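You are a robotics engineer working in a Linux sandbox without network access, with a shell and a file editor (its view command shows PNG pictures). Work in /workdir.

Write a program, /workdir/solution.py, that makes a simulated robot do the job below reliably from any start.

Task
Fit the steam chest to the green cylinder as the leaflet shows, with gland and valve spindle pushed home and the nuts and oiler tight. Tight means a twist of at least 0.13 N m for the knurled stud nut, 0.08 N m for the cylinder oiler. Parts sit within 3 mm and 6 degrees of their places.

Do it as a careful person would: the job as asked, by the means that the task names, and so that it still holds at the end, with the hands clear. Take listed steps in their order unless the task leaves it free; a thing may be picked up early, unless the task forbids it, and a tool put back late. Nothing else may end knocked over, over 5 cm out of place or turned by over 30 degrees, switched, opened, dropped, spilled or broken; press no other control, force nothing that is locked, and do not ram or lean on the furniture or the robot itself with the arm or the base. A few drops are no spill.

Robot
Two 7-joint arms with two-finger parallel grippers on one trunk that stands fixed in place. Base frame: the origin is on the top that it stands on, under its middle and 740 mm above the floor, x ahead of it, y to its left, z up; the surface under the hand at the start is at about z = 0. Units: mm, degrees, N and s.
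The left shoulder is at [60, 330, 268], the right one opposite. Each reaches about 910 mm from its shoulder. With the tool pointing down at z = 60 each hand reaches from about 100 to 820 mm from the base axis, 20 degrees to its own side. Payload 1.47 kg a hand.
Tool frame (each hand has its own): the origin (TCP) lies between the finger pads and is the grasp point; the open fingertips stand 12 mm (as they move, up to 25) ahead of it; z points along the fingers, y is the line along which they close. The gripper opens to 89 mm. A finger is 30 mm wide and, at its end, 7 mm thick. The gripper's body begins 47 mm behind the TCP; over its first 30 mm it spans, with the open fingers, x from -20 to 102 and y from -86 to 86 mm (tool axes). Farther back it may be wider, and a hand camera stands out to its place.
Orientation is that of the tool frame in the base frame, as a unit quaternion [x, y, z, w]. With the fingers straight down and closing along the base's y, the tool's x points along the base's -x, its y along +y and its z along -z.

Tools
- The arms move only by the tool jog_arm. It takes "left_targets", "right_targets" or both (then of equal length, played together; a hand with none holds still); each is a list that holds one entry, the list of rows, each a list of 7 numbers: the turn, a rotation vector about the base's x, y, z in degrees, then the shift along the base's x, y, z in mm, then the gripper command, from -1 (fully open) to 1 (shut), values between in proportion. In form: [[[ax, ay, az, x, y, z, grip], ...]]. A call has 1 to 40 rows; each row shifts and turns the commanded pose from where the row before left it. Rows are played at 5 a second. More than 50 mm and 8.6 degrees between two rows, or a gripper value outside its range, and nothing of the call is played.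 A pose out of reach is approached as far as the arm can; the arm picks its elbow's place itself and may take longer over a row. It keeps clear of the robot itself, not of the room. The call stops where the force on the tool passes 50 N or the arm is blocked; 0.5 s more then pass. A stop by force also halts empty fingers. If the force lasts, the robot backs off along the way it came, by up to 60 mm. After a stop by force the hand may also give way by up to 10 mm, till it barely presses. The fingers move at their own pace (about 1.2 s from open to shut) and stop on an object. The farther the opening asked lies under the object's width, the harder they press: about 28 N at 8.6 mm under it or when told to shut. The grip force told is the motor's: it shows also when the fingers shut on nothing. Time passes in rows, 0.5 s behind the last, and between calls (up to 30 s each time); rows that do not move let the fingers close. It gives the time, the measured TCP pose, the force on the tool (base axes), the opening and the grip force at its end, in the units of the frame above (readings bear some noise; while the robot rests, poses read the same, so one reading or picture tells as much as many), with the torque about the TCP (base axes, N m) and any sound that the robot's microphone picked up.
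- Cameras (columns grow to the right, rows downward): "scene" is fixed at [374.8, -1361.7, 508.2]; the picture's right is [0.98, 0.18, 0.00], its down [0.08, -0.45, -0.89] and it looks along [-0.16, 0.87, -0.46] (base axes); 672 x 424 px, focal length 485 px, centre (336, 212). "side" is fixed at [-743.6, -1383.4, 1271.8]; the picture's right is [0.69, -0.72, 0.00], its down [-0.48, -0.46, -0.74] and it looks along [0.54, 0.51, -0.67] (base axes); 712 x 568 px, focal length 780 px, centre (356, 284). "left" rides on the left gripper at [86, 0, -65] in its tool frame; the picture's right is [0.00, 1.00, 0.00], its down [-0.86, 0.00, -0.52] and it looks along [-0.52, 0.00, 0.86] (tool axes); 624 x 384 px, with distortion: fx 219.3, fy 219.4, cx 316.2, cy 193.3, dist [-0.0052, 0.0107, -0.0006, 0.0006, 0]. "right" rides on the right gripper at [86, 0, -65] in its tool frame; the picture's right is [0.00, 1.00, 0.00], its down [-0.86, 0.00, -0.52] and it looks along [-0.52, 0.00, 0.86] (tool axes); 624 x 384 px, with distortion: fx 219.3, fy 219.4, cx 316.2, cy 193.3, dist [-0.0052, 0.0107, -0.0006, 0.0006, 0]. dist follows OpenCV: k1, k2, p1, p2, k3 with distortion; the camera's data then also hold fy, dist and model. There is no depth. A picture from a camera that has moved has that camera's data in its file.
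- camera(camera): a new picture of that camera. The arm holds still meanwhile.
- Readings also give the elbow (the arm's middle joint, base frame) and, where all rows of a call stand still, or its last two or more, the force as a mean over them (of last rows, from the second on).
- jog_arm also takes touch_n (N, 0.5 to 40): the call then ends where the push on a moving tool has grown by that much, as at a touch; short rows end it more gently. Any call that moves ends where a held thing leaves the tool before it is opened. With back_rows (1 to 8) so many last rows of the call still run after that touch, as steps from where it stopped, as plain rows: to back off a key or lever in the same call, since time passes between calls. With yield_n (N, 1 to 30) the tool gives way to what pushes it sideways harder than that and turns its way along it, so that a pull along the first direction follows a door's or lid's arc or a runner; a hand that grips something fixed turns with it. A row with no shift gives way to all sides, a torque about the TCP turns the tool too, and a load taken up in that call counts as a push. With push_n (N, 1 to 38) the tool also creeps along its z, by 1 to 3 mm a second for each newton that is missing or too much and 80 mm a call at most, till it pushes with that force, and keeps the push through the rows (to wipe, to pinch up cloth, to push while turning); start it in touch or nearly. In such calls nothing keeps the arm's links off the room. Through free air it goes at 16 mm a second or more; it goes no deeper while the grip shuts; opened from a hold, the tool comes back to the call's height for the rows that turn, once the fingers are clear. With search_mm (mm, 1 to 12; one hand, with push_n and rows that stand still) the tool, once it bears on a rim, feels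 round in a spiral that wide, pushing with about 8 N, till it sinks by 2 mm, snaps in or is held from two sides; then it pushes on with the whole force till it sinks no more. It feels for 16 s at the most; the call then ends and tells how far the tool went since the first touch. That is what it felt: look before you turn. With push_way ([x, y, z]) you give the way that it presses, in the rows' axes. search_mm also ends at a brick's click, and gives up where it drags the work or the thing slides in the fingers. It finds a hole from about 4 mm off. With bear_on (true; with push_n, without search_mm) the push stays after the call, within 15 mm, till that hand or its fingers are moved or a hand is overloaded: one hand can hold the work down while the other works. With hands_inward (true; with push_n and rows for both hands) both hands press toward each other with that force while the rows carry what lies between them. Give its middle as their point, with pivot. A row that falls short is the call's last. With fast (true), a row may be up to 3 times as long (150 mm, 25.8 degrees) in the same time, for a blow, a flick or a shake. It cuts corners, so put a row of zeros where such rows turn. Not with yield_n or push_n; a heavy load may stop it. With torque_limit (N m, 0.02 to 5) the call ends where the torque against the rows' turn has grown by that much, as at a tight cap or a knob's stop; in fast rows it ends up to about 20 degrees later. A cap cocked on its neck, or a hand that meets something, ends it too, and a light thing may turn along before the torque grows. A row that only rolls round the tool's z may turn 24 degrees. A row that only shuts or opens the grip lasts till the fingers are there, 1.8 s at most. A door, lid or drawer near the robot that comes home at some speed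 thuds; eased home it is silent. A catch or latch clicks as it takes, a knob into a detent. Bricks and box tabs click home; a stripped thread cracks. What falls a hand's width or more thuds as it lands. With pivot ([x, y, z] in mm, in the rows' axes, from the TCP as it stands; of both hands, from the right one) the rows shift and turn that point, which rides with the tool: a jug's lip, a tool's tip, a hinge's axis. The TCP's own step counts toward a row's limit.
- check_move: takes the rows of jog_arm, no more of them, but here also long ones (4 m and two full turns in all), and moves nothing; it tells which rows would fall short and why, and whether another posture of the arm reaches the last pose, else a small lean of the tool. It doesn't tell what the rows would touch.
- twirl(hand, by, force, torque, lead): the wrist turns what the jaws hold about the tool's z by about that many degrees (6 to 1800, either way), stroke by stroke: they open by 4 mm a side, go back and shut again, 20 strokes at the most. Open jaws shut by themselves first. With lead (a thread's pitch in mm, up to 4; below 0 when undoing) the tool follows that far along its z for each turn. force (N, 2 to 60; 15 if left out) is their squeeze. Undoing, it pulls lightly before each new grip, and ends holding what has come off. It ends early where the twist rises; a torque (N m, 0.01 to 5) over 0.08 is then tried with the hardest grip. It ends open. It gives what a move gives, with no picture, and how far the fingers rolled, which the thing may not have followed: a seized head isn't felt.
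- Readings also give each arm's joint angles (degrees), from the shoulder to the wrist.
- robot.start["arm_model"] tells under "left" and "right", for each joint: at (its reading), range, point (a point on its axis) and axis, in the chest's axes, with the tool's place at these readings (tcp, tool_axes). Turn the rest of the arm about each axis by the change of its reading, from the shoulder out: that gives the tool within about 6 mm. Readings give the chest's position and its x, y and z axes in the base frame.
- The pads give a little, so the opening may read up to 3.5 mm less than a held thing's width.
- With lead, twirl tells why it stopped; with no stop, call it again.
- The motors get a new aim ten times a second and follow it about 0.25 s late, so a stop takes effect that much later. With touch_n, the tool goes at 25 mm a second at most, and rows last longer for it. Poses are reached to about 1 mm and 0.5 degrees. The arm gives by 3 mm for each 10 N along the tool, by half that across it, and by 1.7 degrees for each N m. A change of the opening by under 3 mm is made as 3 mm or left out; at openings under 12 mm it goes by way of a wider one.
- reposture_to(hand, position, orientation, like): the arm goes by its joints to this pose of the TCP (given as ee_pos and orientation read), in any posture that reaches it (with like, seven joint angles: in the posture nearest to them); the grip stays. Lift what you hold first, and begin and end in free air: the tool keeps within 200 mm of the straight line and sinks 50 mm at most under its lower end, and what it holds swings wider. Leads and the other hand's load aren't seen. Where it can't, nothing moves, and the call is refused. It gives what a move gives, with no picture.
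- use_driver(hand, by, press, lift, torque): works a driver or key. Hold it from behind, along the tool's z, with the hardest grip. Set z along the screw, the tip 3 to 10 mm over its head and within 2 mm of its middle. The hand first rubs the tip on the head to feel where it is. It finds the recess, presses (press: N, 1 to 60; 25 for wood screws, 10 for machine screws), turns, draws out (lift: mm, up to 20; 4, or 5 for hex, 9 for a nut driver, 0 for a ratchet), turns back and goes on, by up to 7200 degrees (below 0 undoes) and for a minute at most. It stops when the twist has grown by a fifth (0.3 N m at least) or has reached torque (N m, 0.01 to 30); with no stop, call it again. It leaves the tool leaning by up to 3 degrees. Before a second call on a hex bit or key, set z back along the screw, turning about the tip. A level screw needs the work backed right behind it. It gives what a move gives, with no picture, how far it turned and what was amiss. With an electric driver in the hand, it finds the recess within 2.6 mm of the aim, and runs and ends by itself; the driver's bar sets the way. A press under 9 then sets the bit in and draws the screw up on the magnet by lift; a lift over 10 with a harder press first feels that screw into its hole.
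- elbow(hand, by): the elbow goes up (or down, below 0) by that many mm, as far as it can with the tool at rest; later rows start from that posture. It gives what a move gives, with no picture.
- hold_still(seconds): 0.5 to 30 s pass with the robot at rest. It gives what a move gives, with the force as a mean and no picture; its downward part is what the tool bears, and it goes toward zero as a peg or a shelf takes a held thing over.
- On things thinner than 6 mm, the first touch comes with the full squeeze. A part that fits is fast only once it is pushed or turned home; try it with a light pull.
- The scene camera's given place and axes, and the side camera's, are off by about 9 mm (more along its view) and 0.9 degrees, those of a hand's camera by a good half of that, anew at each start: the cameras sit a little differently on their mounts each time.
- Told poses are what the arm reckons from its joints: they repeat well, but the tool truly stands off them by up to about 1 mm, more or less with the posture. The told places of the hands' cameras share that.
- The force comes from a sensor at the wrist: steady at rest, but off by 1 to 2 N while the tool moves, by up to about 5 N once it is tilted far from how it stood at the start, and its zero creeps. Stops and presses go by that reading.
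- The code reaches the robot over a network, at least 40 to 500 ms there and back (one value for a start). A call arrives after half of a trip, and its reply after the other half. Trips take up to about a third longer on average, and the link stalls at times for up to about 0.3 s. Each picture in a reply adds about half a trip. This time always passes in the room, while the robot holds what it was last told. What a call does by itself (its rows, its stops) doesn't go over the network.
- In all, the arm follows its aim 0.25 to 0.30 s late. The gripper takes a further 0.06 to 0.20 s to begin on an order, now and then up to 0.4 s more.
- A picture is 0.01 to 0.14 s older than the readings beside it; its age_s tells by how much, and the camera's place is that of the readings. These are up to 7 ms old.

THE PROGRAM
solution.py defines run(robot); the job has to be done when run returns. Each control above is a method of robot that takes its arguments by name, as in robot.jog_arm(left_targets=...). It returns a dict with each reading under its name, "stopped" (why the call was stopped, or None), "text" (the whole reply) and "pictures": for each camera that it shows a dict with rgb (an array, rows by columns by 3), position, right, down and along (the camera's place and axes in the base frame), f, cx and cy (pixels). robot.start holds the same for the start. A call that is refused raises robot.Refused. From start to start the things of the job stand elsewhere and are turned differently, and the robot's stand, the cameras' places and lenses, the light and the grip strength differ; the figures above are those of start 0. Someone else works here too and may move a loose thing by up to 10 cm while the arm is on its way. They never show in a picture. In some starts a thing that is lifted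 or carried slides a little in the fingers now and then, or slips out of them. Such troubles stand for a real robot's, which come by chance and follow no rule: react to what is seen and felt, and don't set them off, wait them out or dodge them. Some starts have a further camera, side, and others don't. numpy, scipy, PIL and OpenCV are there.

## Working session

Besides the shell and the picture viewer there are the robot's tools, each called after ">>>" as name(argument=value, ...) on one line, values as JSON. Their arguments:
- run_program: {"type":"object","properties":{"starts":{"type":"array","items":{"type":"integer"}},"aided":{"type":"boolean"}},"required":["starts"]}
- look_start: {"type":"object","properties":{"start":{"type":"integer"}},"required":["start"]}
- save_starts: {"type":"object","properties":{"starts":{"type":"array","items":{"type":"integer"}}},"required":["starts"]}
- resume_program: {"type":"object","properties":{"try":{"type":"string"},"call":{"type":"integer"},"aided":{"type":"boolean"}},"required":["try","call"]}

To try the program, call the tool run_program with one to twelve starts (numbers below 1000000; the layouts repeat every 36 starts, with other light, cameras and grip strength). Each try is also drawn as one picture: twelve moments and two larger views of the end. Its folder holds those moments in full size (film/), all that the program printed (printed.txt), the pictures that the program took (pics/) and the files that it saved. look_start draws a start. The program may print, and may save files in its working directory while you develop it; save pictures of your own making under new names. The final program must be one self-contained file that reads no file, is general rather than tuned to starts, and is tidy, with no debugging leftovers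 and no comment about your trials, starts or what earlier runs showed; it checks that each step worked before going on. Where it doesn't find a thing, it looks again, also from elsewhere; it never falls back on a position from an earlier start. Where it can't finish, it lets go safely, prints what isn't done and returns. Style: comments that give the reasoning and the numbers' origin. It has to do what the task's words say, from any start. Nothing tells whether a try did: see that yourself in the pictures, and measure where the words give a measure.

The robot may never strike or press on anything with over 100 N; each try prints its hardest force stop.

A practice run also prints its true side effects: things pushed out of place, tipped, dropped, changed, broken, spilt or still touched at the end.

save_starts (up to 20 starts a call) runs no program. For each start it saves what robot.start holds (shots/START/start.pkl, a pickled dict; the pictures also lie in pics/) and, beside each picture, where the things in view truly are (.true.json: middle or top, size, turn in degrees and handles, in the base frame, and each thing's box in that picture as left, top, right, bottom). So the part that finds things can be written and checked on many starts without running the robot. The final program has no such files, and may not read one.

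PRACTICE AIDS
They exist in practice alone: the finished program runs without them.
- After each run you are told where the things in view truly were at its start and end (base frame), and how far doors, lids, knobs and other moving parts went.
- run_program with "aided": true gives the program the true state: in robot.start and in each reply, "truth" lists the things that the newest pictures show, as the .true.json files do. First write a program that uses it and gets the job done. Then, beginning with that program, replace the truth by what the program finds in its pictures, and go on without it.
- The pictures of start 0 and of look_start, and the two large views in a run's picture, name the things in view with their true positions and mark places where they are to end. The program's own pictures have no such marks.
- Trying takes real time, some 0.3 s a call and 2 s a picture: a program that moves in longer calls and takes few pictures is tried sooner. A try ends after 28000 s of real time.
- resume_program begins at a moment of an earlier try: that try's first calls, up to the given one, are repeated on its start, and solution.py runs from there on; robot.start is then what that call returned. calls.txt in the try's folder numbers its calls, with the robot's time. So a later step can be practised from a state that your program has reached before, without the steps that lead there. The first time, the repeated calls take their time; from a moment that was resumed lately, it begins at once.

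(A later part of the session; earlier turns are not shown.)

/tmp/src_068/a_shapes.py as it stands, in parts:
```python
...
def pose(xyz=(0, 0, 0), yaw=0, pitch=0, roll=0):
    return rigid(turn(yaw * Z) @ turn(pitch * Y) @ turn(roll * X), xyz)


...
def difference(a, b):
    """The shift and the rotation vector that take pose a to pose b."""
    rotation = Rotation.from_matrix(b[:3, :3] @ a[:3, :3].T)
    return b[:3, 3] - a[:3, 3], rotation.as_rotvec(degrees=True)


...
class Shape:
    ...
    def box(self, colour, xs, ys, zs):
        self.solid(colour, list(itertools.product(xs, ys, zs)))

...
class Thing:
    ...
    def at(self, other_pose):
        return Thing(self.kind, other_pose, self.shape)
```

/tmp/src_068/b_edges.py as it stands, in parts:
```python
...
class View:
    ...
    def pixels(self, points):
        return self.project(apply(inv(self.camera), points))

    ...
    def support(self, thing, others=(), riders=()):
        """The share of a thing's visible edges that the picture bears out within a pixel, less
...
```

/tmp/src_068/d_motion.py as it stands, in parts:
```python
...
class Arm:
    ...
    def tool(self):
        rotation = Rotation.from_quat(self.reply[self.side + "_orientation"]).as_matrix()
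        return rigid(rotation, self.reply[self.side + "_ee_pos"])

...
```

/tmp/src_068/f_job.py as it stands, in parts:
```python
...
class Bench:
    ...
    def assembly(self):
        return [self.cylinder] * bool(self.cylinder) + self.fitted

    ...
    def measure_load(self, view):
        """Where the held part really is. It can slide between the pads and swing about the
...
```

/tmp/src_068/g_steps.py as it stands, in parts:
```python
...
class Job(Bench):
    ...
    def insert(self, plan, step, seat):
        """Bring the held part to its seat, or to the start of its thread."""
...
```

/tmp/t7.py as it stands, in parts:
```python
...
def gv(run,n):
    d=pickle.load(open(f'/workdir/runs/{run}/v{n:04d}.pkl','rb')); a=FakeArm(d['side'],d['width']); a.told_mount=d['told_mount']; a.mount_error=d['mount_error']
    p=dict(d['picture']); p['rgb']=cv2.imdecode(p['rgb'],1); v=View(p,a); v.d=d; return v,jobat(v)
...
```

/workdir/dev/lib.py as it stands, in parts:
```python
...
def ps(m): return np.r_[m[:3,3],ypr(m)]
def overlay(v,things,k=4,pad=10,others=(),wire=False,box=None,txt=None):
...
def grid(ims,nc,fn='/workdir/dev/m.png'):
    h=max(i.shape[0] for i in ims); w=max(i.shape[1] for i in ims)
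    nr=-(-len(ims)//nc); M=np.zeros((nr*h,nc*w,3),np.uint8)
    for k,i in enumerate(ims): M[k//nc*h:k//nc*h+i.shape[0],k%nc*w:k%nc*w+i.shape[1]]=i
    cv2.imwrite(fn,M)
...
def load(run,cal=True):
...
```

```bash
cd /workdir && awk '/===== 2/{f=1} f' runs/068_start1184/log.txt | grep -v "check" | cut -c1-210 | head -100
```

```text
===== 2 the slide valve cpu 35 real 296
81 191s jog_a l 1  [297.   83.2 137.   89.8 -20.1  -0.3] e [ 0.  -0.1  0. ] F [-0.2, 0.2, 0.2] T [-0.01, -0.03, 0.01] w 44.4 J7 -41.6 el 533  
83 196s jog_a l 19  [151.2 191.5  85.7 133.6  36.1  -0.1] e [-0.7  0.3  0.1] F [0.0, 0.0, 0.1] T [0.0, 0.0, 0.01] w 44.4 J7 6.6 el 565  
84 camera left
86 200s jog_a l 1  [152.1 190.3  86.1 133.5  36.1   0. ] e [ 0.3 -0.2  0.5] F [-0.2, 0.3, 0.2] T [-0.04, -0.04, 0.01] w 44.4 J7 6.5 el 565  
   # grasp valve (array([1., 0., 0.]), 30)  [151.84 190.55  30.65 133.48  36.     0.  ] 0.0
87 204s jog_a l 14 {'touch_n': 6} [152.  190.8  31.1 133.5  36.2   0.1] e [0.2 0.3 0.5] F [-0.2, 0.0, 0.4] T [-0.02, -0.05, -0.01] w 44.4 J7 2.9 el 562  
88 205s jog_a l 1  [152.1 190.8  31.2 133.5  36.1   0. ] e [0.2 0.2 0.4] F [-0.6, 0.0, 0.7] T [-0.06, -0.04, -0.01] w 30.0 J7 2.8 el 562  
89 207s jog_a l 2  [151.7 191.   37.1 133.5  36.1   0. ] e [-0.2  0.4  0.3] F [-0.2, -0.3, -1.2] T [0.03, -0.04, -0.04] w 30.0 J7 3.4 el 563  
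90 208s jog_a l 4  [151.7 190.7  63.8 133.5  36.1   0. ] e [-0.2  0.1  1. ] F [-0.4, 0.1, -0.8] T [-0.06, -0.09, -0.02] w 30.0 J7 5.1 el 565  
92 217s jog_a l 33  [286.5  14.5 169.6  -0.4  35.7   0.4] e [0.1 0.9 0.6] F [-0.2, 0.4, -1.6] T [-0.03, -0.02, -0.03] w 30.0 J7 -70.8 el 562  
93 camera left
   # assembly [297.27  13.66  -0.07 -90.12  -0.09   0.02] 0.76 360
94 219s jog_a l 1  [290.   14.2 169.7   0.   36.2  -0.1] e [-0.1  0.3  0.6] F [-0.1, 0.0, -1.4] T [0.0, -0.01, 0.0] w 30.0 J7 -70.3 el 562  
95 222s jog_a l 11 {'touch_n': 5} [290.1  14.4 117.7   0.   36.2  -0.1] e [0.  0.5 0.6] F [-0.4, 0.0, -1.4] T [0.0, -0.04, 0.0] w 30.0 J7 -61.3 el 565  
96 223s jog_a l 1  [289.9  14.  118.    0.   36.2  -0.1] e [-0.2  0.5  0.8] F [-0.4, -0.1, -1.6] T [0.02, -0.05, 0.02] w 30.0 J7 -61.4 el 565  
97 camera left
   # assembly [296.91  13.62   0.07 -90.04  -0.09   0.01] 0.79 239
98 225s jog_a l 1  [289.9  14.  118.    0.   36.2  -0.1] e [0.2 0.2 0.7] F [-0.1, 0.4, -1.5] T [-0.04, -0.02, -0.03] w 30.0 J7 -61.4 el 565  
99 226s jog_a l 1 {'touch_n': 5} [289.9  14.  118.    0.   36.2  -0.1] e [0.2 0.2 0.7] F [-0.2, 0.2, -1.5] T [-0.01, -0.02, -0.01] w 30.0 J7 -61.4 el 565  
100 229s jog_a l 9 {'touch_n': 3} [289.9  14.4 112.1  -0.1  36.2  -0.1] e [0.1 0.6 5.4] F [-0.9, 1.2, -0.8] T [-0.08, -0.04, -0.07] w 30.0 J7 -60.2 el 565 stopped in row 7 (left hand): the force on the tool cha
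101 230s jog_a l 1  [289.9  14.4 112.1  -0.1  36.4  -0.1] e [ 0.1 -0.2  0. ] F [-0.9, 1.3, -1.7] T [-0.07, -0.07, -0.08] w 30.0 J7 -60.1 el 565  
   # slide valve 2.9 [-0.7   1.1  -0.2  -0.06 -0.05 -0.07]
102 236s jog_a l 24 {'push_n': 3, 'push_way': [0.0, -0.0, -1.0]} [288.9  14.9 111.9   0.2  36.4  -0.2] e [-0.9  0.3 -0.2] F [-1.7, 0.6, 2.7] T [-0.08, -0.11, -0.03] w 30.0 J7 -59.8 el 565  
103 237s jog_a l 1  [288.9  14.8 111.9   0.2  36.4  -0.2] e [-0.6  0.1 -0. ] F [-1.7, 0.5, 3.0] T [-0.06, -0.11, -0.01] w 30.0 J7 -59.8 el 565  
104 239s jog_a l 5 {'touch_n': 3} [288.8  14.9 112.    0.1  36.4  -0. ] e [-0.7  0.2  5. ] F [-0.4, 0.3, 0.5] T [-0.07, -0.11, -0.03] w 30.0 J7 -59.9 el 565 stopped in row 3 (left hand): the force on the tool c
   # slide valve 2.8 [-0.2   0.1   2.   -0.06 -0.09 -0.02]
105 245s jog_a l 24 {'push_n': 3, 'push_way': [0.0, -0.0, -1.0]} [289.   14.8 111.9   0.3  36.4  -0.2] e [ 0.2 -0.1 -0.1] F [-1.2, 0.6, 2.6] T [-0.05, -0.12, -0.01] w 30.0 J7 -59.8 el 565  
106 246s jog_a l 1  [289.   14.7 111.9   0.3  36.4  -0.2] e [ 0.4 -0.3  0. ] F [-1.0, 0.8, 2.6] T [-0.07, -0.1, -0.02] w 30.0 J7 -59.8 el 565  
107 247s jog_a l 4 {'touch_n': 3} [288.9  14.8 112.    0.1  36.4  -0. ] e [ 0.3 -0.2  4.9] F [-0.5, 0.1, 0.6] T [-0.07, -0.1, -0.04] w 30.0 J7 -59.9 el 565 stopped in row 3 (left hand): the force on the tool ch
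   # slide valve 2.8 [-0.3  -0.1   2.1  -0.06 -0.08 -0.03]
108 249s jog_a l 1  [289.1  14.1 112.    0.2  36.3  -0.2] e [-0.5  0.1  0. ] F [-1.7, 0.9, -0.1] T [-0.1, -0.07, -0.07] w 30.0 J7 -60.0 el 565  
109 250s jog_a l 1  [289.3  14.  112.   -0.   36.2  -0.4] e [-0.8  0.2  0. ] F [-3.1, 2.8, 0.2] T [-0.17, -0.07, -0.17] w 30.0 J7 -60.1 el 565  
110 251s jog_a l 1  [289.3  14.  112.   -0.   36.2  -0.4] e [-1.1  0.4  0. ] F [-2.9, 2.9, 0.4] T [-0.14, -0.05, -0.15] w 30.0 J7 -60.0 el 565  
111 258s jog_a l 1  [287.8  13.7 114.3  -0.   36.1  -0.6] e [-2.6  0.1  2.3] F [-4.6, 3.6, 5.6] T [-0.08, -0.07, -0.07] w 36.0 J7 -60.2 el 565  
112 259s jog_a l 3  [290.7  12.7 122.1   0.1  36.1  -0. ] e [ 0.3 -0.9  0.1] F [-0.2, 0.3, -0.5] T [-0.03, -0.07, -0.03] w 41.6 J7 -62.5 el 565  
113 261s jog_a l 3  [290.8  13.6 156.5   0.1  36.1  -0. ] e [ 0.4 -0.  -0.5] F [0.1, 0.0, -0.5] T [0.0, -0.03, 0.0] w 41.6 J7 -68.9 el 564  
115 263s jog_a l 2  [286.6  13.9 168.9  -0.1  35.6  -0.3] e [ 0.3  0.  -0.3] F [-0.1, 0.1, -0.3] T [0.0, -0.05, 0.0] w 88.8 J7 -71.3 el 562  
116 camera left
   # assembly [297.24  13.65  -0.07 -90.01  -0.07   0.01] 0.75 307
   # seated valve [0.17 3.19 0.11] 0.5543690995176841 0.52 0.88
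118 267s jog_a l 5  [256.7  13.2 179.5  -0.1  -0.    0.2] e [-0.2 -0.6  0.4] F [-0.1, 0.2, 0.0] T [-0.03, -0.01, 0.01] w 88.8 J7 -111.1 el 559  
119 camera left
   # assembly [297.15  13.54  -0.08 -89.96  -0.07   0.03] 0.8 316
   # seated valve [0.39 2.72 0.13] 0.04735270245853742 0.55 0.82
   # SETBACK the valve is not in its place
===== 2 the slide valve cpu 39 real 388
121 269s jog_a l 1  [257.2  -6.5 183.7  -0.1   0.1   0.3] e [ 0.1 -0.1 -0.2] F [0.0, -0.1, -0.3] T [0.01, 0.0, 0.0] w 88.8 J7 -111.7 el 562  
122 camera left
   # assembly [297.37  13.59  -0.03 -89.77  -0.02   0.04] 0.81 318
123 273s jog_a l 1  [257.2  -6.3 183.6  -0.1   0.1   0.2] e [ 0.   0.1 -0.3] F [0.0, 0.3, 0.0] T [-0.03, 0.0, 0.01] w 42.0 J7 -111.7 el 562  
125 277s jog_a l 12  [300.   13.4 162.5  90.2   0.1  -0.1] e [ 0.3  0.1 -0.3] F [0.1, 0.2, 0.0] T [-0.02, 0.03, 0.0] w 42.0 J7 -32.4 el 565  
126 camera left
   # assembly [297.45  13.9    0.17 -90.02   0.04   0.02] 0.78 322
128 282s jog_a l 1  [299.8  13.4 162.3  89.9   0.1  -0.1] e [ 0.4 -0.1 -0.5] F [0.1, 0.0, 0.1] T [0.0, 0.03, 0.01] w 42.0 J7 -32.5 el 565  
   # grasp valve (array([0., 1., 0.]), 28)  [299.5   13.47 107.82  89.79   0.    -0.08] 0.0
129 286s jog_a l 14 {'touch_n': 6} [299.3  13.5 108.1  90.    0.1  -0.1] e [-0.2  0.   0.3] F [-0.3, 0.1, 0.0] T [-0.01, -0.04, 0.0] w 42.0 J7 -35.2 el 563  
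130 288s jog_a l 1  [299.3  13.5 108.   89.9   0.1  -0.1] e [-0.2  0.   0.1] F [-0.2, 0.1, 0.3] T [-0.03, -0.02, 0.01] w 28.4 J7 -35.2 el 563  
131 289s jog_a l 2  [298.9  13.6 113.   89.9   0.1  -0.1] e [-0.6  0.1 -0.9] F [0.0, 0.3, -1.5] T [-0.04, 0.0, 0.0] w 28.4 J7 -34.9 el 564  
132 291s jog_a l 4  [299.   13.7 139.7  89.9   0.1  -0.1] e [-0.4  0.2 -0.2] F [0.0, -0.1, -1.3] T [0.02, 0.01, 0.0] w 28.4 J7 -33.5 el 565  
134 293s jog_a l 3  [296.8  59.3 167.9  89.9   0.2  -0.1] e [-0.6  0.6 -0.3] F [-0.3, 0.0, -1.1] T [0.0, -0.03, 0.01] w 28.4 J7 -31.4 el 560  
135 camera left
   # assembly [297.13  13.71  -0.13 -90.05   0.01   0.01] 0.84 363
136 296s jog_a l 3  [295.7  11.3 167.8  90.   -0.2  -0.2] e [-0.8 -0.4 -0.3] F [-0.3, 0.0, -1.4] T [0.0, -0.04, 0.0] w 28.4 J7 -31.2 el 564  
137 299s jog_a l 11 {'touch_n': 5} [296.5  11.6 115.5  90.   -0.3  -0.2] e [ 0.  -0.1  0.7] F [-0.2, 0.1, -1.5] T [-0.01, -0.02, 0.01] w 28.4 J7 -34.1 el 564  
138 camera left
   # assembly [296.94  13.5    0.12 -90.03  -0.     0.01] 0.7 186
139 301s jog_a l 1  [296.5  11.7 115.1  90.   -0.3  -0.2] e [0.2 0.2 0. ] F [0.1, 0.2, -1.2] T [-0.02, 0.02, 0.01] w 28.4 J7 -34.2 el 564  
140 302s jog_a l 1 {'touch_n': 5} [296.5  11.7 115.1  90.   -0.3  -0.2] e [0.2 0.2 0. ] F [0.1, 0.0, -1.2] T [0.0, 0.03, 0.0] w 28.4 J7 -34.2 el 564  
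141 305s jog_a l 9 {'touch_n': 3} [296.   11.3 106.1  90.   -0.3  -0.2] e [-0.3 -0.2  1. ] F [-0.1, 0.1, -0.4] T [0.0, 0.01, 0.01] w 28.4 J7 -34.8 el 563  
   # slide valve -1.0 [-0.2   0.1   0.8   0.   -0.02  0.01]
142 306s jog_a l 1  [295.8  11.2 105.2  90.   -0.3  -0.2] e [-0.5 -0.3  0.1] F [0.4, 0.2, 0.3] T [-0.02, 0.04, 0.01] w 40.0 J7 -34.9 el 563  
143 308s jog_a l 3  [295.9  10.8 115.5  90.   -0.3  -0.2] e [-0.4 -0.7  0.4] F [-0.1, 0.1, -0.1] T [0.0, 0.0, 0.0] w 40.0 J7 -34.1 el 564  
144 310s jog_a l 3  [296.1  11.6 151.1  90.   -0.4  -0.2] e [-0.2  0.1  1. ] F [0.2, 0.0, 0.1] T [0.01, 0.03, 0.0] w 40.0 J7 -32.2 el 565  
146 312s jog_a l 2  [296.4  58.3 158.6  89.9   0.   -0.2] e [-0.5 -0.1  0.4] F [0.0, 0.3, -0.1] T [-0.03, 0.0, 0.01] w 88.8 J7 -31.6 el 560  
147 camera left
   # assembly [296.87  13.69   0.05 -90.09  -0.    -0.05] 0.79 317
   # seated valve [ 2.95 -0.12  0.16] 0.21829445748185267 0.86 0.83
149 317s jog_a l 12  [256.8  14.  179.2  -0.2  -0.    0.2] e [-0.1  0.5  0.1] F [-0.2, 0.2, 0.2] T [-0.02, -0.02, 0.01] w 88.8 J7 -109.6 el 557  
150 camera left
   # assembly [297.04  13.73   0.06 -89.94  -0.05   0.02] 0.84 295
   # seated valve [ 2.83 -0.45  0.06] 0.18186499274884355 0.96 0.75
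   # SETBACK the valve is not in its place
===== 2 the slide valve cpu 44 real 437
152 320s jog_a l 1  [256.9  -6.7 183.9  -0.1   0.1  -0.2] e [-0.1 -0.5 -0.2] F [-0.1, 0.1, -0.1] T [-0.01, 0.0, 0.0] w 88.8 J7 -110.2 el 561  
153 camera left
   # assembly [297.33  13.81  -0.01 -89.82  -0.03   0.03] 0.86 298
154 323s jog_a l 1  [256.8  -6.4 183.8  -0.1   0.1  -0.2] e [-0.2 -0.1 -0.2] F [0.1, 0.1, 0.0] T [-0.01, 0.01, 0.0] w 42.4 J7 -110.2 el 560  
156 327s jog_a l 12  [296.8  10.  162.9  89.8  -0.2  -0. ] e [ 0.4 -1.   0. ] F [0.2, 0.2, -0.2] T [-0.03, 0.03, 0.01] w 42.4 J7 -31.0 el 564  
157 camera left
   # assembly [297.11  13.97  -0.04 -90.03   0.04  -0.04] 0.75 325
159 334s jog_a l 1  [297.6  10.3 163.1  90.2  -0.2   0. ] e [ 0.7 -0.5  0.2] F [0.0, 0.1, -0.3] T [-0.03, 0.01, 0.01] w 42.4 J7 -30.7 el 564  
   # grasp valve (array([0., 1., 0.]), 28)  [297.01  10.76 107.9   90.06   0.    -0.12] 0.0
160 337s jog_a l 14 {'touch_n': 6} [297.6  10.5 108.4  90.2  -0.2   0. ] e [ 0.6 -0.3  0.5] F [-0.1, 0.1, 0.1] T [-0.01, -0.01, 0.01] w 42.4 J7 -34.5 el 563  
161 339s jog_a l 1  [297.4  10.6 108.2  90.2  -0.2   0. ] e [ 0.3 -0.1  0.2] F [-0.6, 0.2, 0.2] T [-0.03, 0.04, 0.0] w 28.4 J7 -34.6 el 563  
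162 341s jog_a l 2  [297.1  10.8 114.6  90.2  -0.2   0. ] e [-0.   0.1  0.6] F [-0.1, 0.3, -1.5] T [-0.05, -0.02, 0.01] w 28.4 J7 -33.9 el 563  
163 342s jog_a l 4  [297.5  10.6 140.4  90.2  -0.2   0. ] e [ 0.4 -0.1  0.4] F [0.2, 0.1, -1.4] T [-0.01, 0.03, 0.01] w 28.4 J7 -32.1 el 564  
165 345s jog_a l 3  [297.3  59.2 168.3  90.2  -0.2   0. ] e [0.1 0.4 0.2] F [-0.1, 0.2, -1.3] T [-0.04, -0.02, 0.01] w 28.4 J7 -30.0 el 558  
166 camera left
   # assembly [297.35  13.51   0.08 -89.97  -0.01   0.08] 0.77 341
```

```bash
cd /workdir && grep -A9 "grasp gland" runs/068_start1175/log.txt | grep -v check | cut -c1-230
```

```text
   # grasp gland (array([0., 1., 0.]), 23)  [199.19  61.06  26.9  -42.68   0.     0.  ] 0.0
251 451s jog_a r 14 {'touch_n': 6} [200.3  61.   28.4 -42.6  -0.3   0. ] e [ 1.1 -0.1  1.5] F [-0.1, 0.0, 0.1] T [0.02, -0.02, 0.01] w 36.7 J7 -51.5 el 538  
252 453s jog_a r 1  [200.2  60.8  28.2 -42.6  -0.3   0. ] e [ 0.8 -0.3  1. ] F [-0.3, -0.1, -0.2] T [0.02, -0.05, 0.01] w 22.7 J7 -51.5 el 538  
253 454s jog_a r 2  [200.3  60.4  34.4 -42.6  -0.3   0. ] e [ 0.9 -0.7  1.2] F [-0.3, 0.1, -0.5] T [0.01, -0.05, 0.02] w 22.7 J7 -52.7 el 541  
254 456s jog_a r 4  [199.7  61.   59.8 -42.5  -0.3   0. ] e [ 0.3 -0.   0.6] F [-0.2, 0.1, -0.2] T [0.01, -0.04, 0.02] w 0.0 J7 -57.7 el 550 stopped in row 4 (right hand): the held thing left the tool; the commanded pose is now th
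   # SETBACK the gland slipped out of the fingers
===== 4 the gland cpu 78 real 543
256 461s jog_a r 23  [235.3  48.4 104.9 159.9  -0.2  -0. ] e [-1.   0.2 -0.1] F [0.0, -0.1, -0.3] T [0.02, -0.03, 0.02] w 88.8 J7 88.6 el 560  
257 camera right
--
   # grasp gland (array([ 0.  , -0.87,  0.5 ]), 11.6)  [220.61  40.81  33.81 -18.88   0.     0.  ] 0.0
273 503s jog_a r 14 {'touch_n': 6} [220.5  40.5  33.7 -18.6   0.2   0. ] e [-0.1 -0.3 -0.1] F [0.0, 0.0, -0.5] T [0.01, -0.01, 0.03] w 25.2 J7 -83.0 el 546  
274 504s jog_a r 1  [220.6  40.7  34.9 -18.6   0.2   0. ] e [ 0.  -0.   1.1] F [-0.6, -0.1, 2.2] T [0.01, -0.06, 0.03] w 19.9 J7 -83.1 el 546  
   # SETBACK the fingers did not get hold of the gland
===== 4 the gland cpu 97 real 595
275 505s jog_a r 1  [220.5  40.3  34.4 -18.6   0.2   0. ] e [-0.1 -0.4 -0.5] F [0.1, -0.2, -0.1] T [0.03, 0.01, 0.03] w 31.1 J7 -83.1 el 546  
276 507s jog_a r 3  [220.3  40.8  44.7 -18.6   0.2   0.2] e [-0.3  0.1 -0.2] F [-0.1, -0.3, -0.2] T [0.04, -0.03, 0.02] w 31.1 J7 -85.0 el 549  
277 509s jog_a r 3  [219.8  40.9  79.  -18.6   0.2   0. ] e [-0.8  0.2 -0.9] F [-0.2, -0.2, -0.3] T [0.03, -0.05, 0.03] w 31.1 J7 -91.6 el 558  
279 516s jog_a r 34  [229.8   1.9 127.  104.5  -0.2   0.1] e [-1.2 -0.3 -1.3] F [0.1, -0.1, -0.1] T [0.01, -0.01, 0.03] w 88.8 J7 107.4 el 520  
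--
   # grasp gland (array([0., 0., 1.]), 11.6)  [220.73  40.81  33.81 -19.03   0.     0.  ] 0.0
300 574s jog_a r 14 {'touch_n': 6} [221.4  40.9  33.7 -19.2  -0.3  -0.1] e [ 0.7  0.1 -0.1] F [-0.2, -0.2, -0.2] T [0.03, -0.04, 0.03] w 25.5 J7 -78.8 el 542  
301 576s jog_a r 1  [221.4  41.   33.9 -19.2  -0.2  -0.2] e [0.5 0.2 0.1] F [0.1, -0.3, 0.0] T [0.04, -0.02, 0.03] w 19.9 J7 -78.8 el 542  
   # SETBACK the fingers did not get hold of the gland
===== 4 the gland cpu 122 real 667
302 577s jog_a r 1  [221.4  41.   33.8 -19.2  -0.2  -0.2] e [ 0.   0.  -0.1] F [0.0, -0.3, -0.1] T [0.03, -0.01, 0.03] w 31.1 J7 -78.8 el 542  
303 578s jog_a r 3  [221.4  40.2  43.2 -19.2  -0.2  -0.2] e [-0.  -0.8 -0.7] F [-0.1, -0.2, -0.3] T [0.03, -0.01, 0.02] w 31.1 J7 -81.1 el 546  
304 579s jog_a r 3  [221.4  40.8  78.7 -19.1  -0.2  -0. ] e [-0.  -0.3 -0.2] F [-0.1, -0.2, -0.3] T [0.04, -0.02, 0.02] w 31.1 J7 -90.1 el 558  
306 586s jog_a r 30  [251.   13.5 150.9 139.8   0.2   0.1] e [-0.4 -1.6  0.2] F [-0.2, -0.2, -0.2] T [0.04, -0.03, 0.04] w 88.8 J7 65.7 el 495  
--
   # grasp gland (array([0.  , 0.87, 0.5 ]), 11.6)  [221.11  41.78  33.81 -18.77   0.     0.  ] 0.0
323 629s jog_a r 14 {'touch_n': 6} [220.   41.9  34.3 -18.8   0.2   0.2] e [-1.1  0.1  0.5] F [-0.2, -0.3, -0.3] T [0.05, -0.03, 0.04] w 25.5 J7 -77.9 el 542  
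324 630s jog_a r 1  [220.1  41.9  34.2 -18.8   0.3   0.1] e [-0.8  0.1  0.3] F [-0.1, -0.5, -0.2] T [0.06, -0.02, 0.04] w 19.9 J7 -77.9 el 542  
   # SETBACK the fingers did not get hold of the gland
===== 4 the gland cpu 142 real 742
325 632s jog_a r 1  [220.1  41.9  34.2 -18.8   0.3   0.1] e [0. 0. 0.] F [-0.2, -0.4, -0.2] T [0.06, -0.03, 0.04] w 31.1 J7 -77.9 el 542  
326 633s jog_a r 3  [220.1  41.9  43.9 -18.8   0.3   0.1] e [ 0.   0.  -0.3] F [-0.2, -0.3, -0.3] T [0.05, -0.04, 0.03] w 31.1 J7 -80.1 el 546  
327 634s jog_a r 3  [219.9  42.   79.4 -18.8   0.3   0.2] e [-0.2  0.1  0.2] F [-0.2, -0.3, -0.3] T [0.04, -0.03, 0.03] w 31.1 J7 -89.5 el 558  
329 636s jog_a r 2  [181.4  45.7 114.1  -5.   -0.2   0.1] e [0.1 0.4 0.3] F [0.1, -0.2, 0.3] T [0.06, -0.01, 0.03] w 88.8 J7 -111.4 el 562  
--
   # grasp gland (array([ 0.  , -0.5 ,  0.87]), 11.6)  [218.43  41.84  33.58   8.76  10.    -0.  ] 0.0
346 678s jog_a r 14 {'touch_n': 6} [218.8  41.3  34.    8.6   9.9  -0.1] e [ 0.4 -0.5  0.4] F [-0.4, -0.2, 0.0] T [0.04, -0.05, 0.03] w 25.5 J7 -82.0 el 541  
347 679s jog_a r 1  [218.8  41.2  34.    8.6   9.9  -0.1] e [ 0.3 -0.5  0.3] F [-0.4, -0.1, 0.0] T [0.02, -0.03, 0.03] w 23.2 J7 -82.0 el 541  
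   # SETBACK the fingers did not get hold of the gland
348 680s jog_a r 1  [218.8  41.2  33.9   8.6   9.9  -0.1] e [ 0.   0.  -0.1] F [-0.2, -0.2, 0.0] T [0.04, -0.02, 0.03] w 34.7 J7 -81.9 el 541  
349 681s jog_a r 3  [219.   41.3  44.1   8.6   9.9  -0.1] e [0.2 0.1 0.1] F [-0.2, -0.3, -0.2] T [0.05, -0.04, 0.03] w 34.7 J7 -85.1 el 546  
350 683s jog_a r 3  [219.   41.   78.5   8.6   9.8  -0. ] e [ 0.2 -0.2 -0.5] F [-0.3, -0.1, -0.3] T [0.03, -0.03, 0.02] w 34.7 J7 -102.0 el 560  
352 690s jog_a r 33  [ 158.9 -691.2  300.1  120.2    0.3   -0.1] e [-1.1 -1.2  0.1] F [-0.4, -0.3, -0.1] T [0.06, -0.05, 0.02] w 88.8 J7 -16.3 el 561  
```

```bash
cd /workdir && ls runs/068_start1175/v02[5-9]* runs/068_start1175/v03* | tr '\n' ' '; cat > /tmp/h2.py <<'EOF'
import sys; sys.path.insert(0,'/tmp'); sys.path.insert(0,'/workdir/dev')
from t7 import *
ims=[]
run='068_start1175'
for f in sorted(glob.glob(f'runs/{run}/v*.pkl')):
    n=int(f[-8:-4])
    if not 255<n<300: continue
    v,j=gv(run,n); g=[t for t in j.parts if t.kind=='gland'][0]
    print(n,[ (t['centre'],t['tilt'],t['yaw']) for t in v.d['truth'] if t['name'] in('brass gland',)], ps(g.pose))
    c=v.pixels(np.array([220,41,13.])).astype(int); box=np.clip(np.r_[c-35,c+35],0,np.r_[v.size,v.size])
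    if box[2]-box[0]<10 or box[3]-box[1]<10: continue
    g.pose=pose((220.55,40.64,13.4),-48.57,90)
    ims.append(overlay(v,[g],k=5,box=box,others=j.assembly(),txt=str(n)))
grid(ims,5)
EOF
python /tmp/h2.py; sed -n '/^def gland_shape/,/^def /p;/^RESTING/,/^$/p;/^def valve_shape/,/^def /p' src/*.py; sed -n '/^def make_out/,/^def /p' src/c_find.py
```

```text
runs/068_start1175/v0257.pkl runs/068_start1175/v0260.pkl runs/068_start1175/v0263.pkl runs/068_start1175/v0266.pkl runs/068_start1175/v0270.pkl runs/068_start1175/v0280.pkl runs/068_start1175/v0283.pkl runs/068_start1175/v0286.pkl runs/068_start1175/v0289.pkl runs/068_start1175/v0293.pkl runs/068_start1175/v0297.pkl runs/068_start1175/v0307.pkl runs/068_start1175/v0310.pkl runs/068_start1175/v0313.pkl runs/068_start1175/v0316.pkl runs/068_start1175/v0320.pkl runs/068_start1175/v0330.pkl runs/068_start1175/v0333.pkl runs/068_start1175/v0336.pkl runs/068_start1175/v0339.pkl runs/068_start1175/v0343.pkl 257 [([219.0, 41.0, 13.0], 90, 115.0)] [198.23  62.35  41.56 -42.45   0.26   0.02]
260 [([219.0, 41.0, 13.0], 90, 115.0)] [198.23  62.35  41.56 -42.45   0.26   0.02]
263 [([219.0, 41.0, 13.0], 90, 115.0)] [198.23  62.35  41.56 -42.45   0.26   0.02]
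266 [([219.0, 41.0, 13.0], 90, 115.0)] [220.55  40.64  13.4  -48.57  90.     0.  ]
270 [([219.0, 41.0, 13.0], 90, 115.0)] [220.55  40.64  13.4  -48.57  90.     0.  ]
280 [([220.0, 41.0, 13.0], 90, -17.0)] [220.61  40.81  13.4  -48.88  90.     0.  ]
283 [([220.0, 41.0, 13.0], 90, -17.0)] [220.61  40.81  13.4  -48.88  90.     0.  ]
286 [([220.0, 41.0, 13.0], 90, -17.0)] [220.61  40.81  13.4  -48.88  90.     0.  ]
289 [([220.0, 41.0, 13.0], 90, -17.0)] [220.98  40.95  13.4   67.81  90.     0.  ]
293 [([220.0, 41.0, 13.0], 90, -17.0)] [220.98  40.95  13.4   67.81  90.     0.  ]
297 [([220.0, 41.0, 13.0], 90, -17.0)] [221.33  41.29  13.4   71.78  90.     0.  ]
def valve_shape():
    s = Shape()
    s.box("bronze", (-15, 15), (-14, 14), (0, 11))
    for side in (-1, 1):
        s.box("bronze", (-15, 15), (4 * side, 14 * side), (11, 22))
        x, y, low, high = 14.8, 13.8 * side, 0.2, 21.8      # its bevels draw the outline in
        s.line((-13, y, high), (13, y, high))
        s.line((-11, 4 * side, high), (11, 4 * side, high))
        s.line((x * side, -13, low), (x * side, 13, low))
        s.line((-13, y, low), (13, y, low))
        for end in (-x, x):
            s.line((end, 7 * side, high), (end, 13 * side, high), 2)
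            s.line((end, y, 2), (end, y, 20), 4)
    return s


def chest_shape():
def gland_shape():
    """The origin is on the axis, at the shoulder between the spigot and the hexagon."""
    s = Shape()
    s.lathe("brass", ORIGIN, X, [(-12, 4.6), (-10, 5.6), (0, 5.6)])
    s.lathe("brass", ORIGIN, X, [(0, 11.5), (13.4, 11.5)], sides=6, outlined=False)
    corners = 11.5 * s.spokes(X, 6)
    for a, b in zip(corners, np.roll(corners, 1, 0)):
        s.line(a + X, a + 12.4 * X)
        s.line(a, b)
        s.line(a + 13.4 * X, b + 13.4 * X)
    s.circle(-12 * X, X, 4.6)
    s.circle(13.4 * X, X, 3.3)
    return s


def spindle_shape():
RESTING = {
    "cylinder": [(pose(), 360)],
    "gasket": [(pose(20 * Z), 180), (pose(), 180)],
    "valve": [(pose(), 180), (lying("valve", roll=90), 360), (lying("valve", 90), 360),
              (lying("valve", roll=180), 180)],
    "chest": [(pose(), 180), (lying("chest", roll=90), 360), (lying("chest", 90), 360)],
    "gland": [(lying("gland"), 360), (lying("gland", 90), 60)],
    "spindle": [(pose(25 * Z), 360), (lying("spindle", -2.5), 360)],
    "cover": [(pose(), 180), (lying("cover", roll=147), 360), (lying("cover", 160), 360),
              (lying("cover", 90), 360), (lying("cover", roll=90), 360)],
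    "nut": [(pose(), 1), (lying("nut", 90), 360), (lying("nut", 180), 1)],
    "oiler": [(lying("oiler", 86), 360), (pose(), 1), (lying("oiler", 147), 360)],
}

def make_out(views, kind, around, known):
    """Find a part that may have fallen anyhow, from views from several sides; None if they
    don't show it. It is taken to lie in one of its usual ways unless another fits clearly better."""
    shape, gains, found = SHAPES[kind], [evidence(view, kind, known) for view in views], []
    searches = [(np.array([turn(yaw * Z) @ at[:3, :3] for yaw in range(360)]), Z)
                for at in {at[2, :3].tobytes(): at for at, _ in RESTING[kind]}.values()]
    searches.append((Rotation.random(2000, random_state=0).as_matrix(), X + Y + Z))
    places = likely_places(views, gains, shape, around, Ground(known))
    for place, (rotations, axes) in itertools.product(places, searches):
        level, tried = axes is Z, []
        for at, colours in evolve(views, gains, shape, rotations, place, axes):
            if len(tried) < (2 if level else 4) and colours > 0.1 and all(
                    norm(np.r_[difference(at, other)]) > 12 for other in tried):
                tried.append(at)
                thing = Thing(kind, plainest(kind, at))
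                fit_edges(views, {thing: sliding(thing, rise=2) if level else [2, 2, 2, 4, 4, 4]},
                          known, reaches=(5, 4, 3, 2, 1.5))
                thing.pose = plainest(kind, thing.pose)
                for resting, _ in RESTING[kind] if level else ():
                    drop = thing.pose[2, 3] - resting[2, 3]
                    if angle_between(thing.pose[2, :3], resting[2, :3]) < 1 and -6 < drop < 2.5:
                        thing.pose = moved(thing.pose, -drop * Z)
                edges = np.mean(sorted(view.support(thing, known) for view in views)[-2:])
                colours = colour_fit(views, gains, shape, thing.pose[None, :3, :3],
                                     thing.centre[None])[0]
                thing.score = edges + colours + 0.08 * level + 0.08 * (not perched(thing))
                thing.detail = (edges, colours, level)
                # The gland and the piston rod's nut have the edges of a nut, but are known things.
                if edges > 0.4 and colours > (0.3 if kind == "nut" else 0.1) \
                        and apply(thing.pose, shape.corners)[:, 2].min() > -4:
                    found.append(thing)
    make_out.found = found
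    return max(found, key=lambda thing: thing.score, default=None)


def rod_end(views, cylinder):/tmp/h2.py:9: UserWarning: Gimbal lock detected. Setting third angle to zero since it is not possible to uniquely determine all angles.
  print(n,[ (t['centre'],t['tilt'],t['yaw']) for t in v.d['truth'] if t['name'] in('brass gland',)], ps(g.pose))
```

View /workdir/dev/m.png

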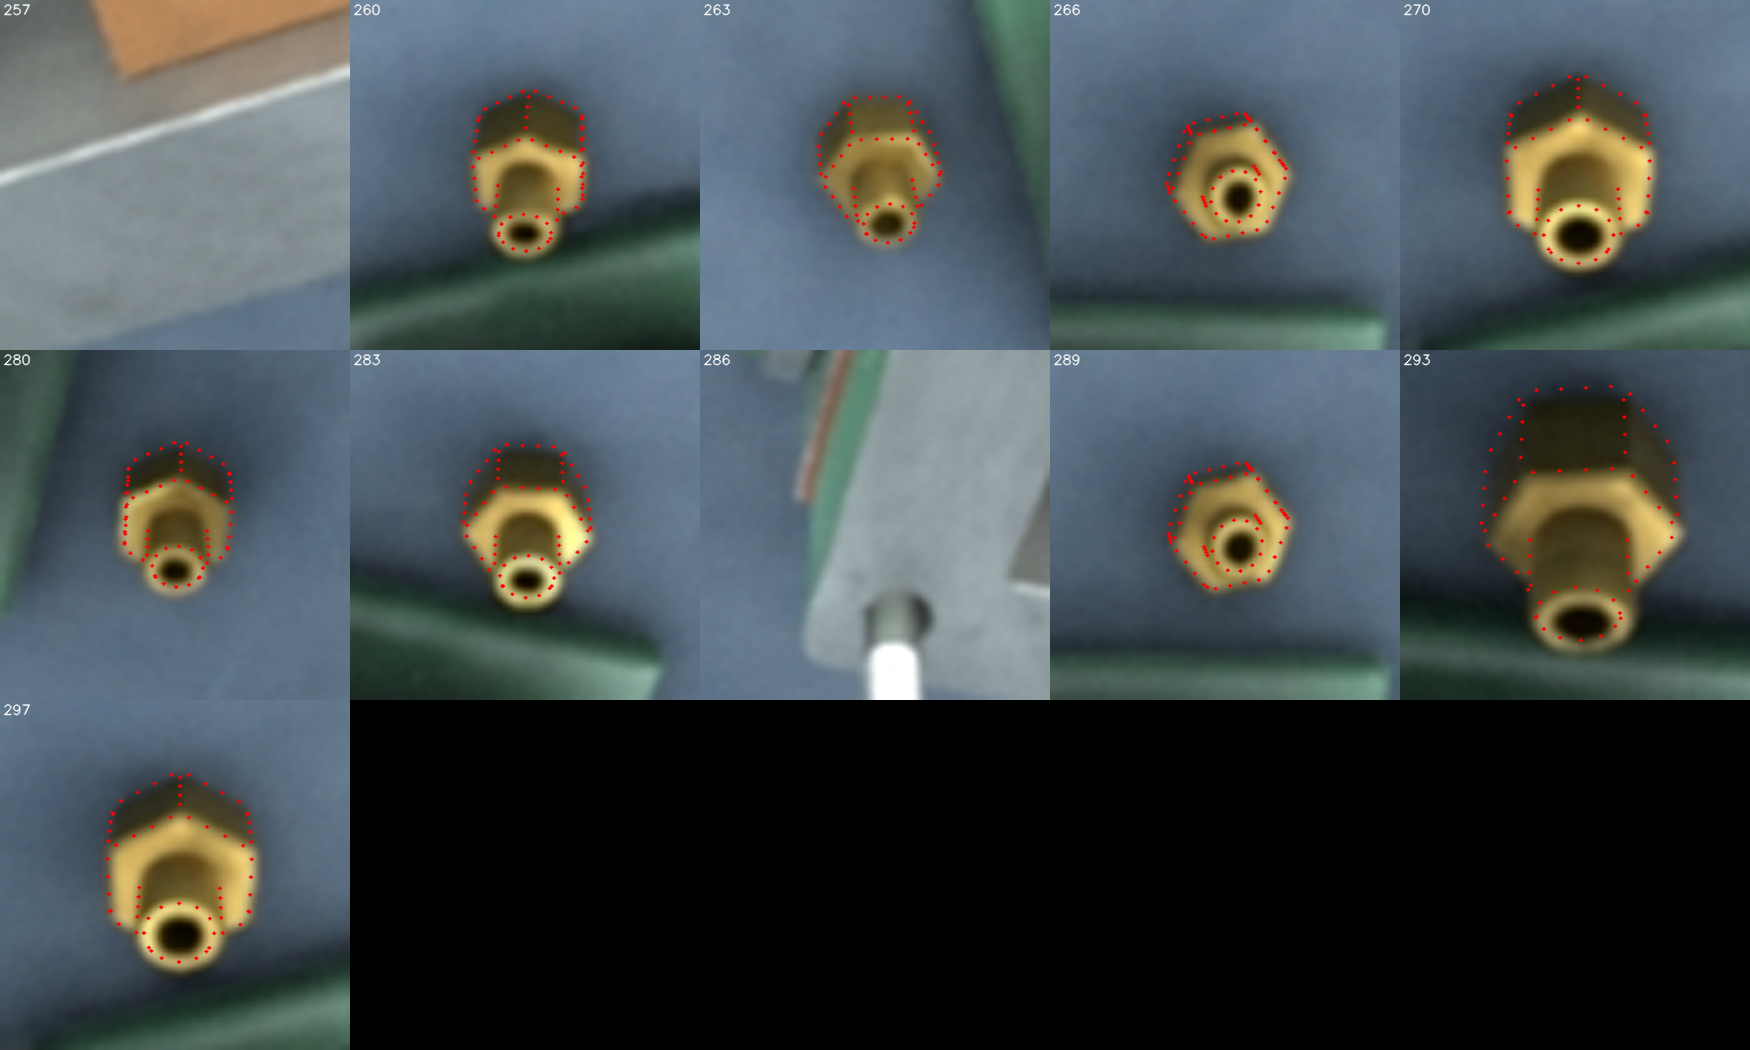

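```bash
cd /workdir && cat > /tmp/h3.py <<'EOF'
import sys; sys.path.insert(0,'/tmp'); sys.path.insert(0,'/workdir/dev')
from t7 import *
import warnings; warnings.simplefilter('ignore')
ims=[]
run=sys.argv[1]
for f in sorted(glob.glob(f'runs/{run}/v*.pkl')):
    n=int(f[-8:-4]); d=pickle.load(open(f,'rb'))
    if d.get('holding')!='valve': continue
    v,j=gv(run,n); s=v.arm.holding
    tr=[t for t in v.d['truth'] if t['name']=='slide valve']
    s.pose=v.tool@v.arm.in_hand; p0=s.pose
    c=v.pixels(s.centre).astype(int); box=np.clip(np.r_[c-60,c+60],0,np.r_[v.size,v.size])
    ims.append(overlay(v,[s],k=3,box=box,txt='%d before'%n)); s0=v.support(s,j.assembly())
    j.measure_load(v); R=v.tool[:3,:3]
    print(n,'true-held',(np.array(tr[0]['centre'])-s.at(p0).centre)@R if tr else None,'meas-held',(s.centre-s.at(p0).centre)@R,difference(p0,s.pose)[1]@R,round(s0,2),round(v.support(s,j.assembly()),2), 'used' if np.allclose(v.tool@v.arm.in_hand,s.pose) else '')
    ims.append(overlay(v,[s],k=3,box=box,txt='after'))
grid(ims[:16],4)
EOF
python /tmp/h3.py 068_start1175;  python /tmp/h3.py 068_start1184
```

```text
124 true-held [2.18 1.43 1.89] meas-held [3.72 0.2  0.65] [-0.04 -0.07 -0.  ] 0.3 0.93 used
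129 true-held [-1.65  0.62  2.11] meas-held [-0.25 -0.13  0.29] [-0.05 -0.07  0.04] 0.93 0.96 
159 true-held [-0.04 -1.12 -0.46] meas-held [ 0.42 -0.41 -0.37] [ 0.04 -0.86 -0.05] 0.68 0.82 
162 true-held [ 0.31 -1.1   0.29] meas-held [ 0.4  -0.07 -0.3 ] [ 0.01 -0.68 -0.05] 0.74 0.82 
194 true-held [ 1.21 -1.65  0.36] meas-held [ 1.36 -0.26 -0.42] [-0.01 -0.92  0.07] 0.47 0.91 
197 true-held [ 0.58 -1.01  0.72] meas-held [ 1.81 -0.19 -0.64] [-0.02 -0.73  0.09] 0.47 0.87 
93 true-held [-1.77  0.84  1.43] meas-held [-1.15 -0.53  1.31] [-0.03  1.83  0.19] 0.5 0.98 
97 true-held [-1.21  0.85  1.48] meas-held [-0.61 -0.37  0.26] [-0.   -0.37  0.08] 0.76 0.78 
135 true-held [-2.25  0.55 -1.83] meas-held [-2.18 -0.66 -0.99] [ 0.05 -0.39 -0.09] 0.21 0.79 used
138 true-held [-0.55  1.53 -0.87] meas-held [ 1.28 -0.14 -1.21] [ 0.02 -0.35 -0.04] 0.63 0.78 
166 true-held [-3.46  0.98  0.33] meas-held [-1.29 -0.58 -0.2 ] [ 0.03 -0.74 -0.07] 0.21 0.89 
169 true-held [-3.16  0.54  4.03] meas-held [ 1.34 -0.47  0.2 ] [-0.01 -0.07 -0.02] 0.16 0.62 
219 true-held [-1.95  0.4   0.51] meas-held [-0.95 -0.6  -0.02] [-0.03 -1.06 -0.05] 0.32 0.89 
222 true-held [-2.2   0.63  0.76] meas-held [-0.71 -0.76 -0.11] [-0.03 -0.84  0.01] 0.37 0.87 
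```

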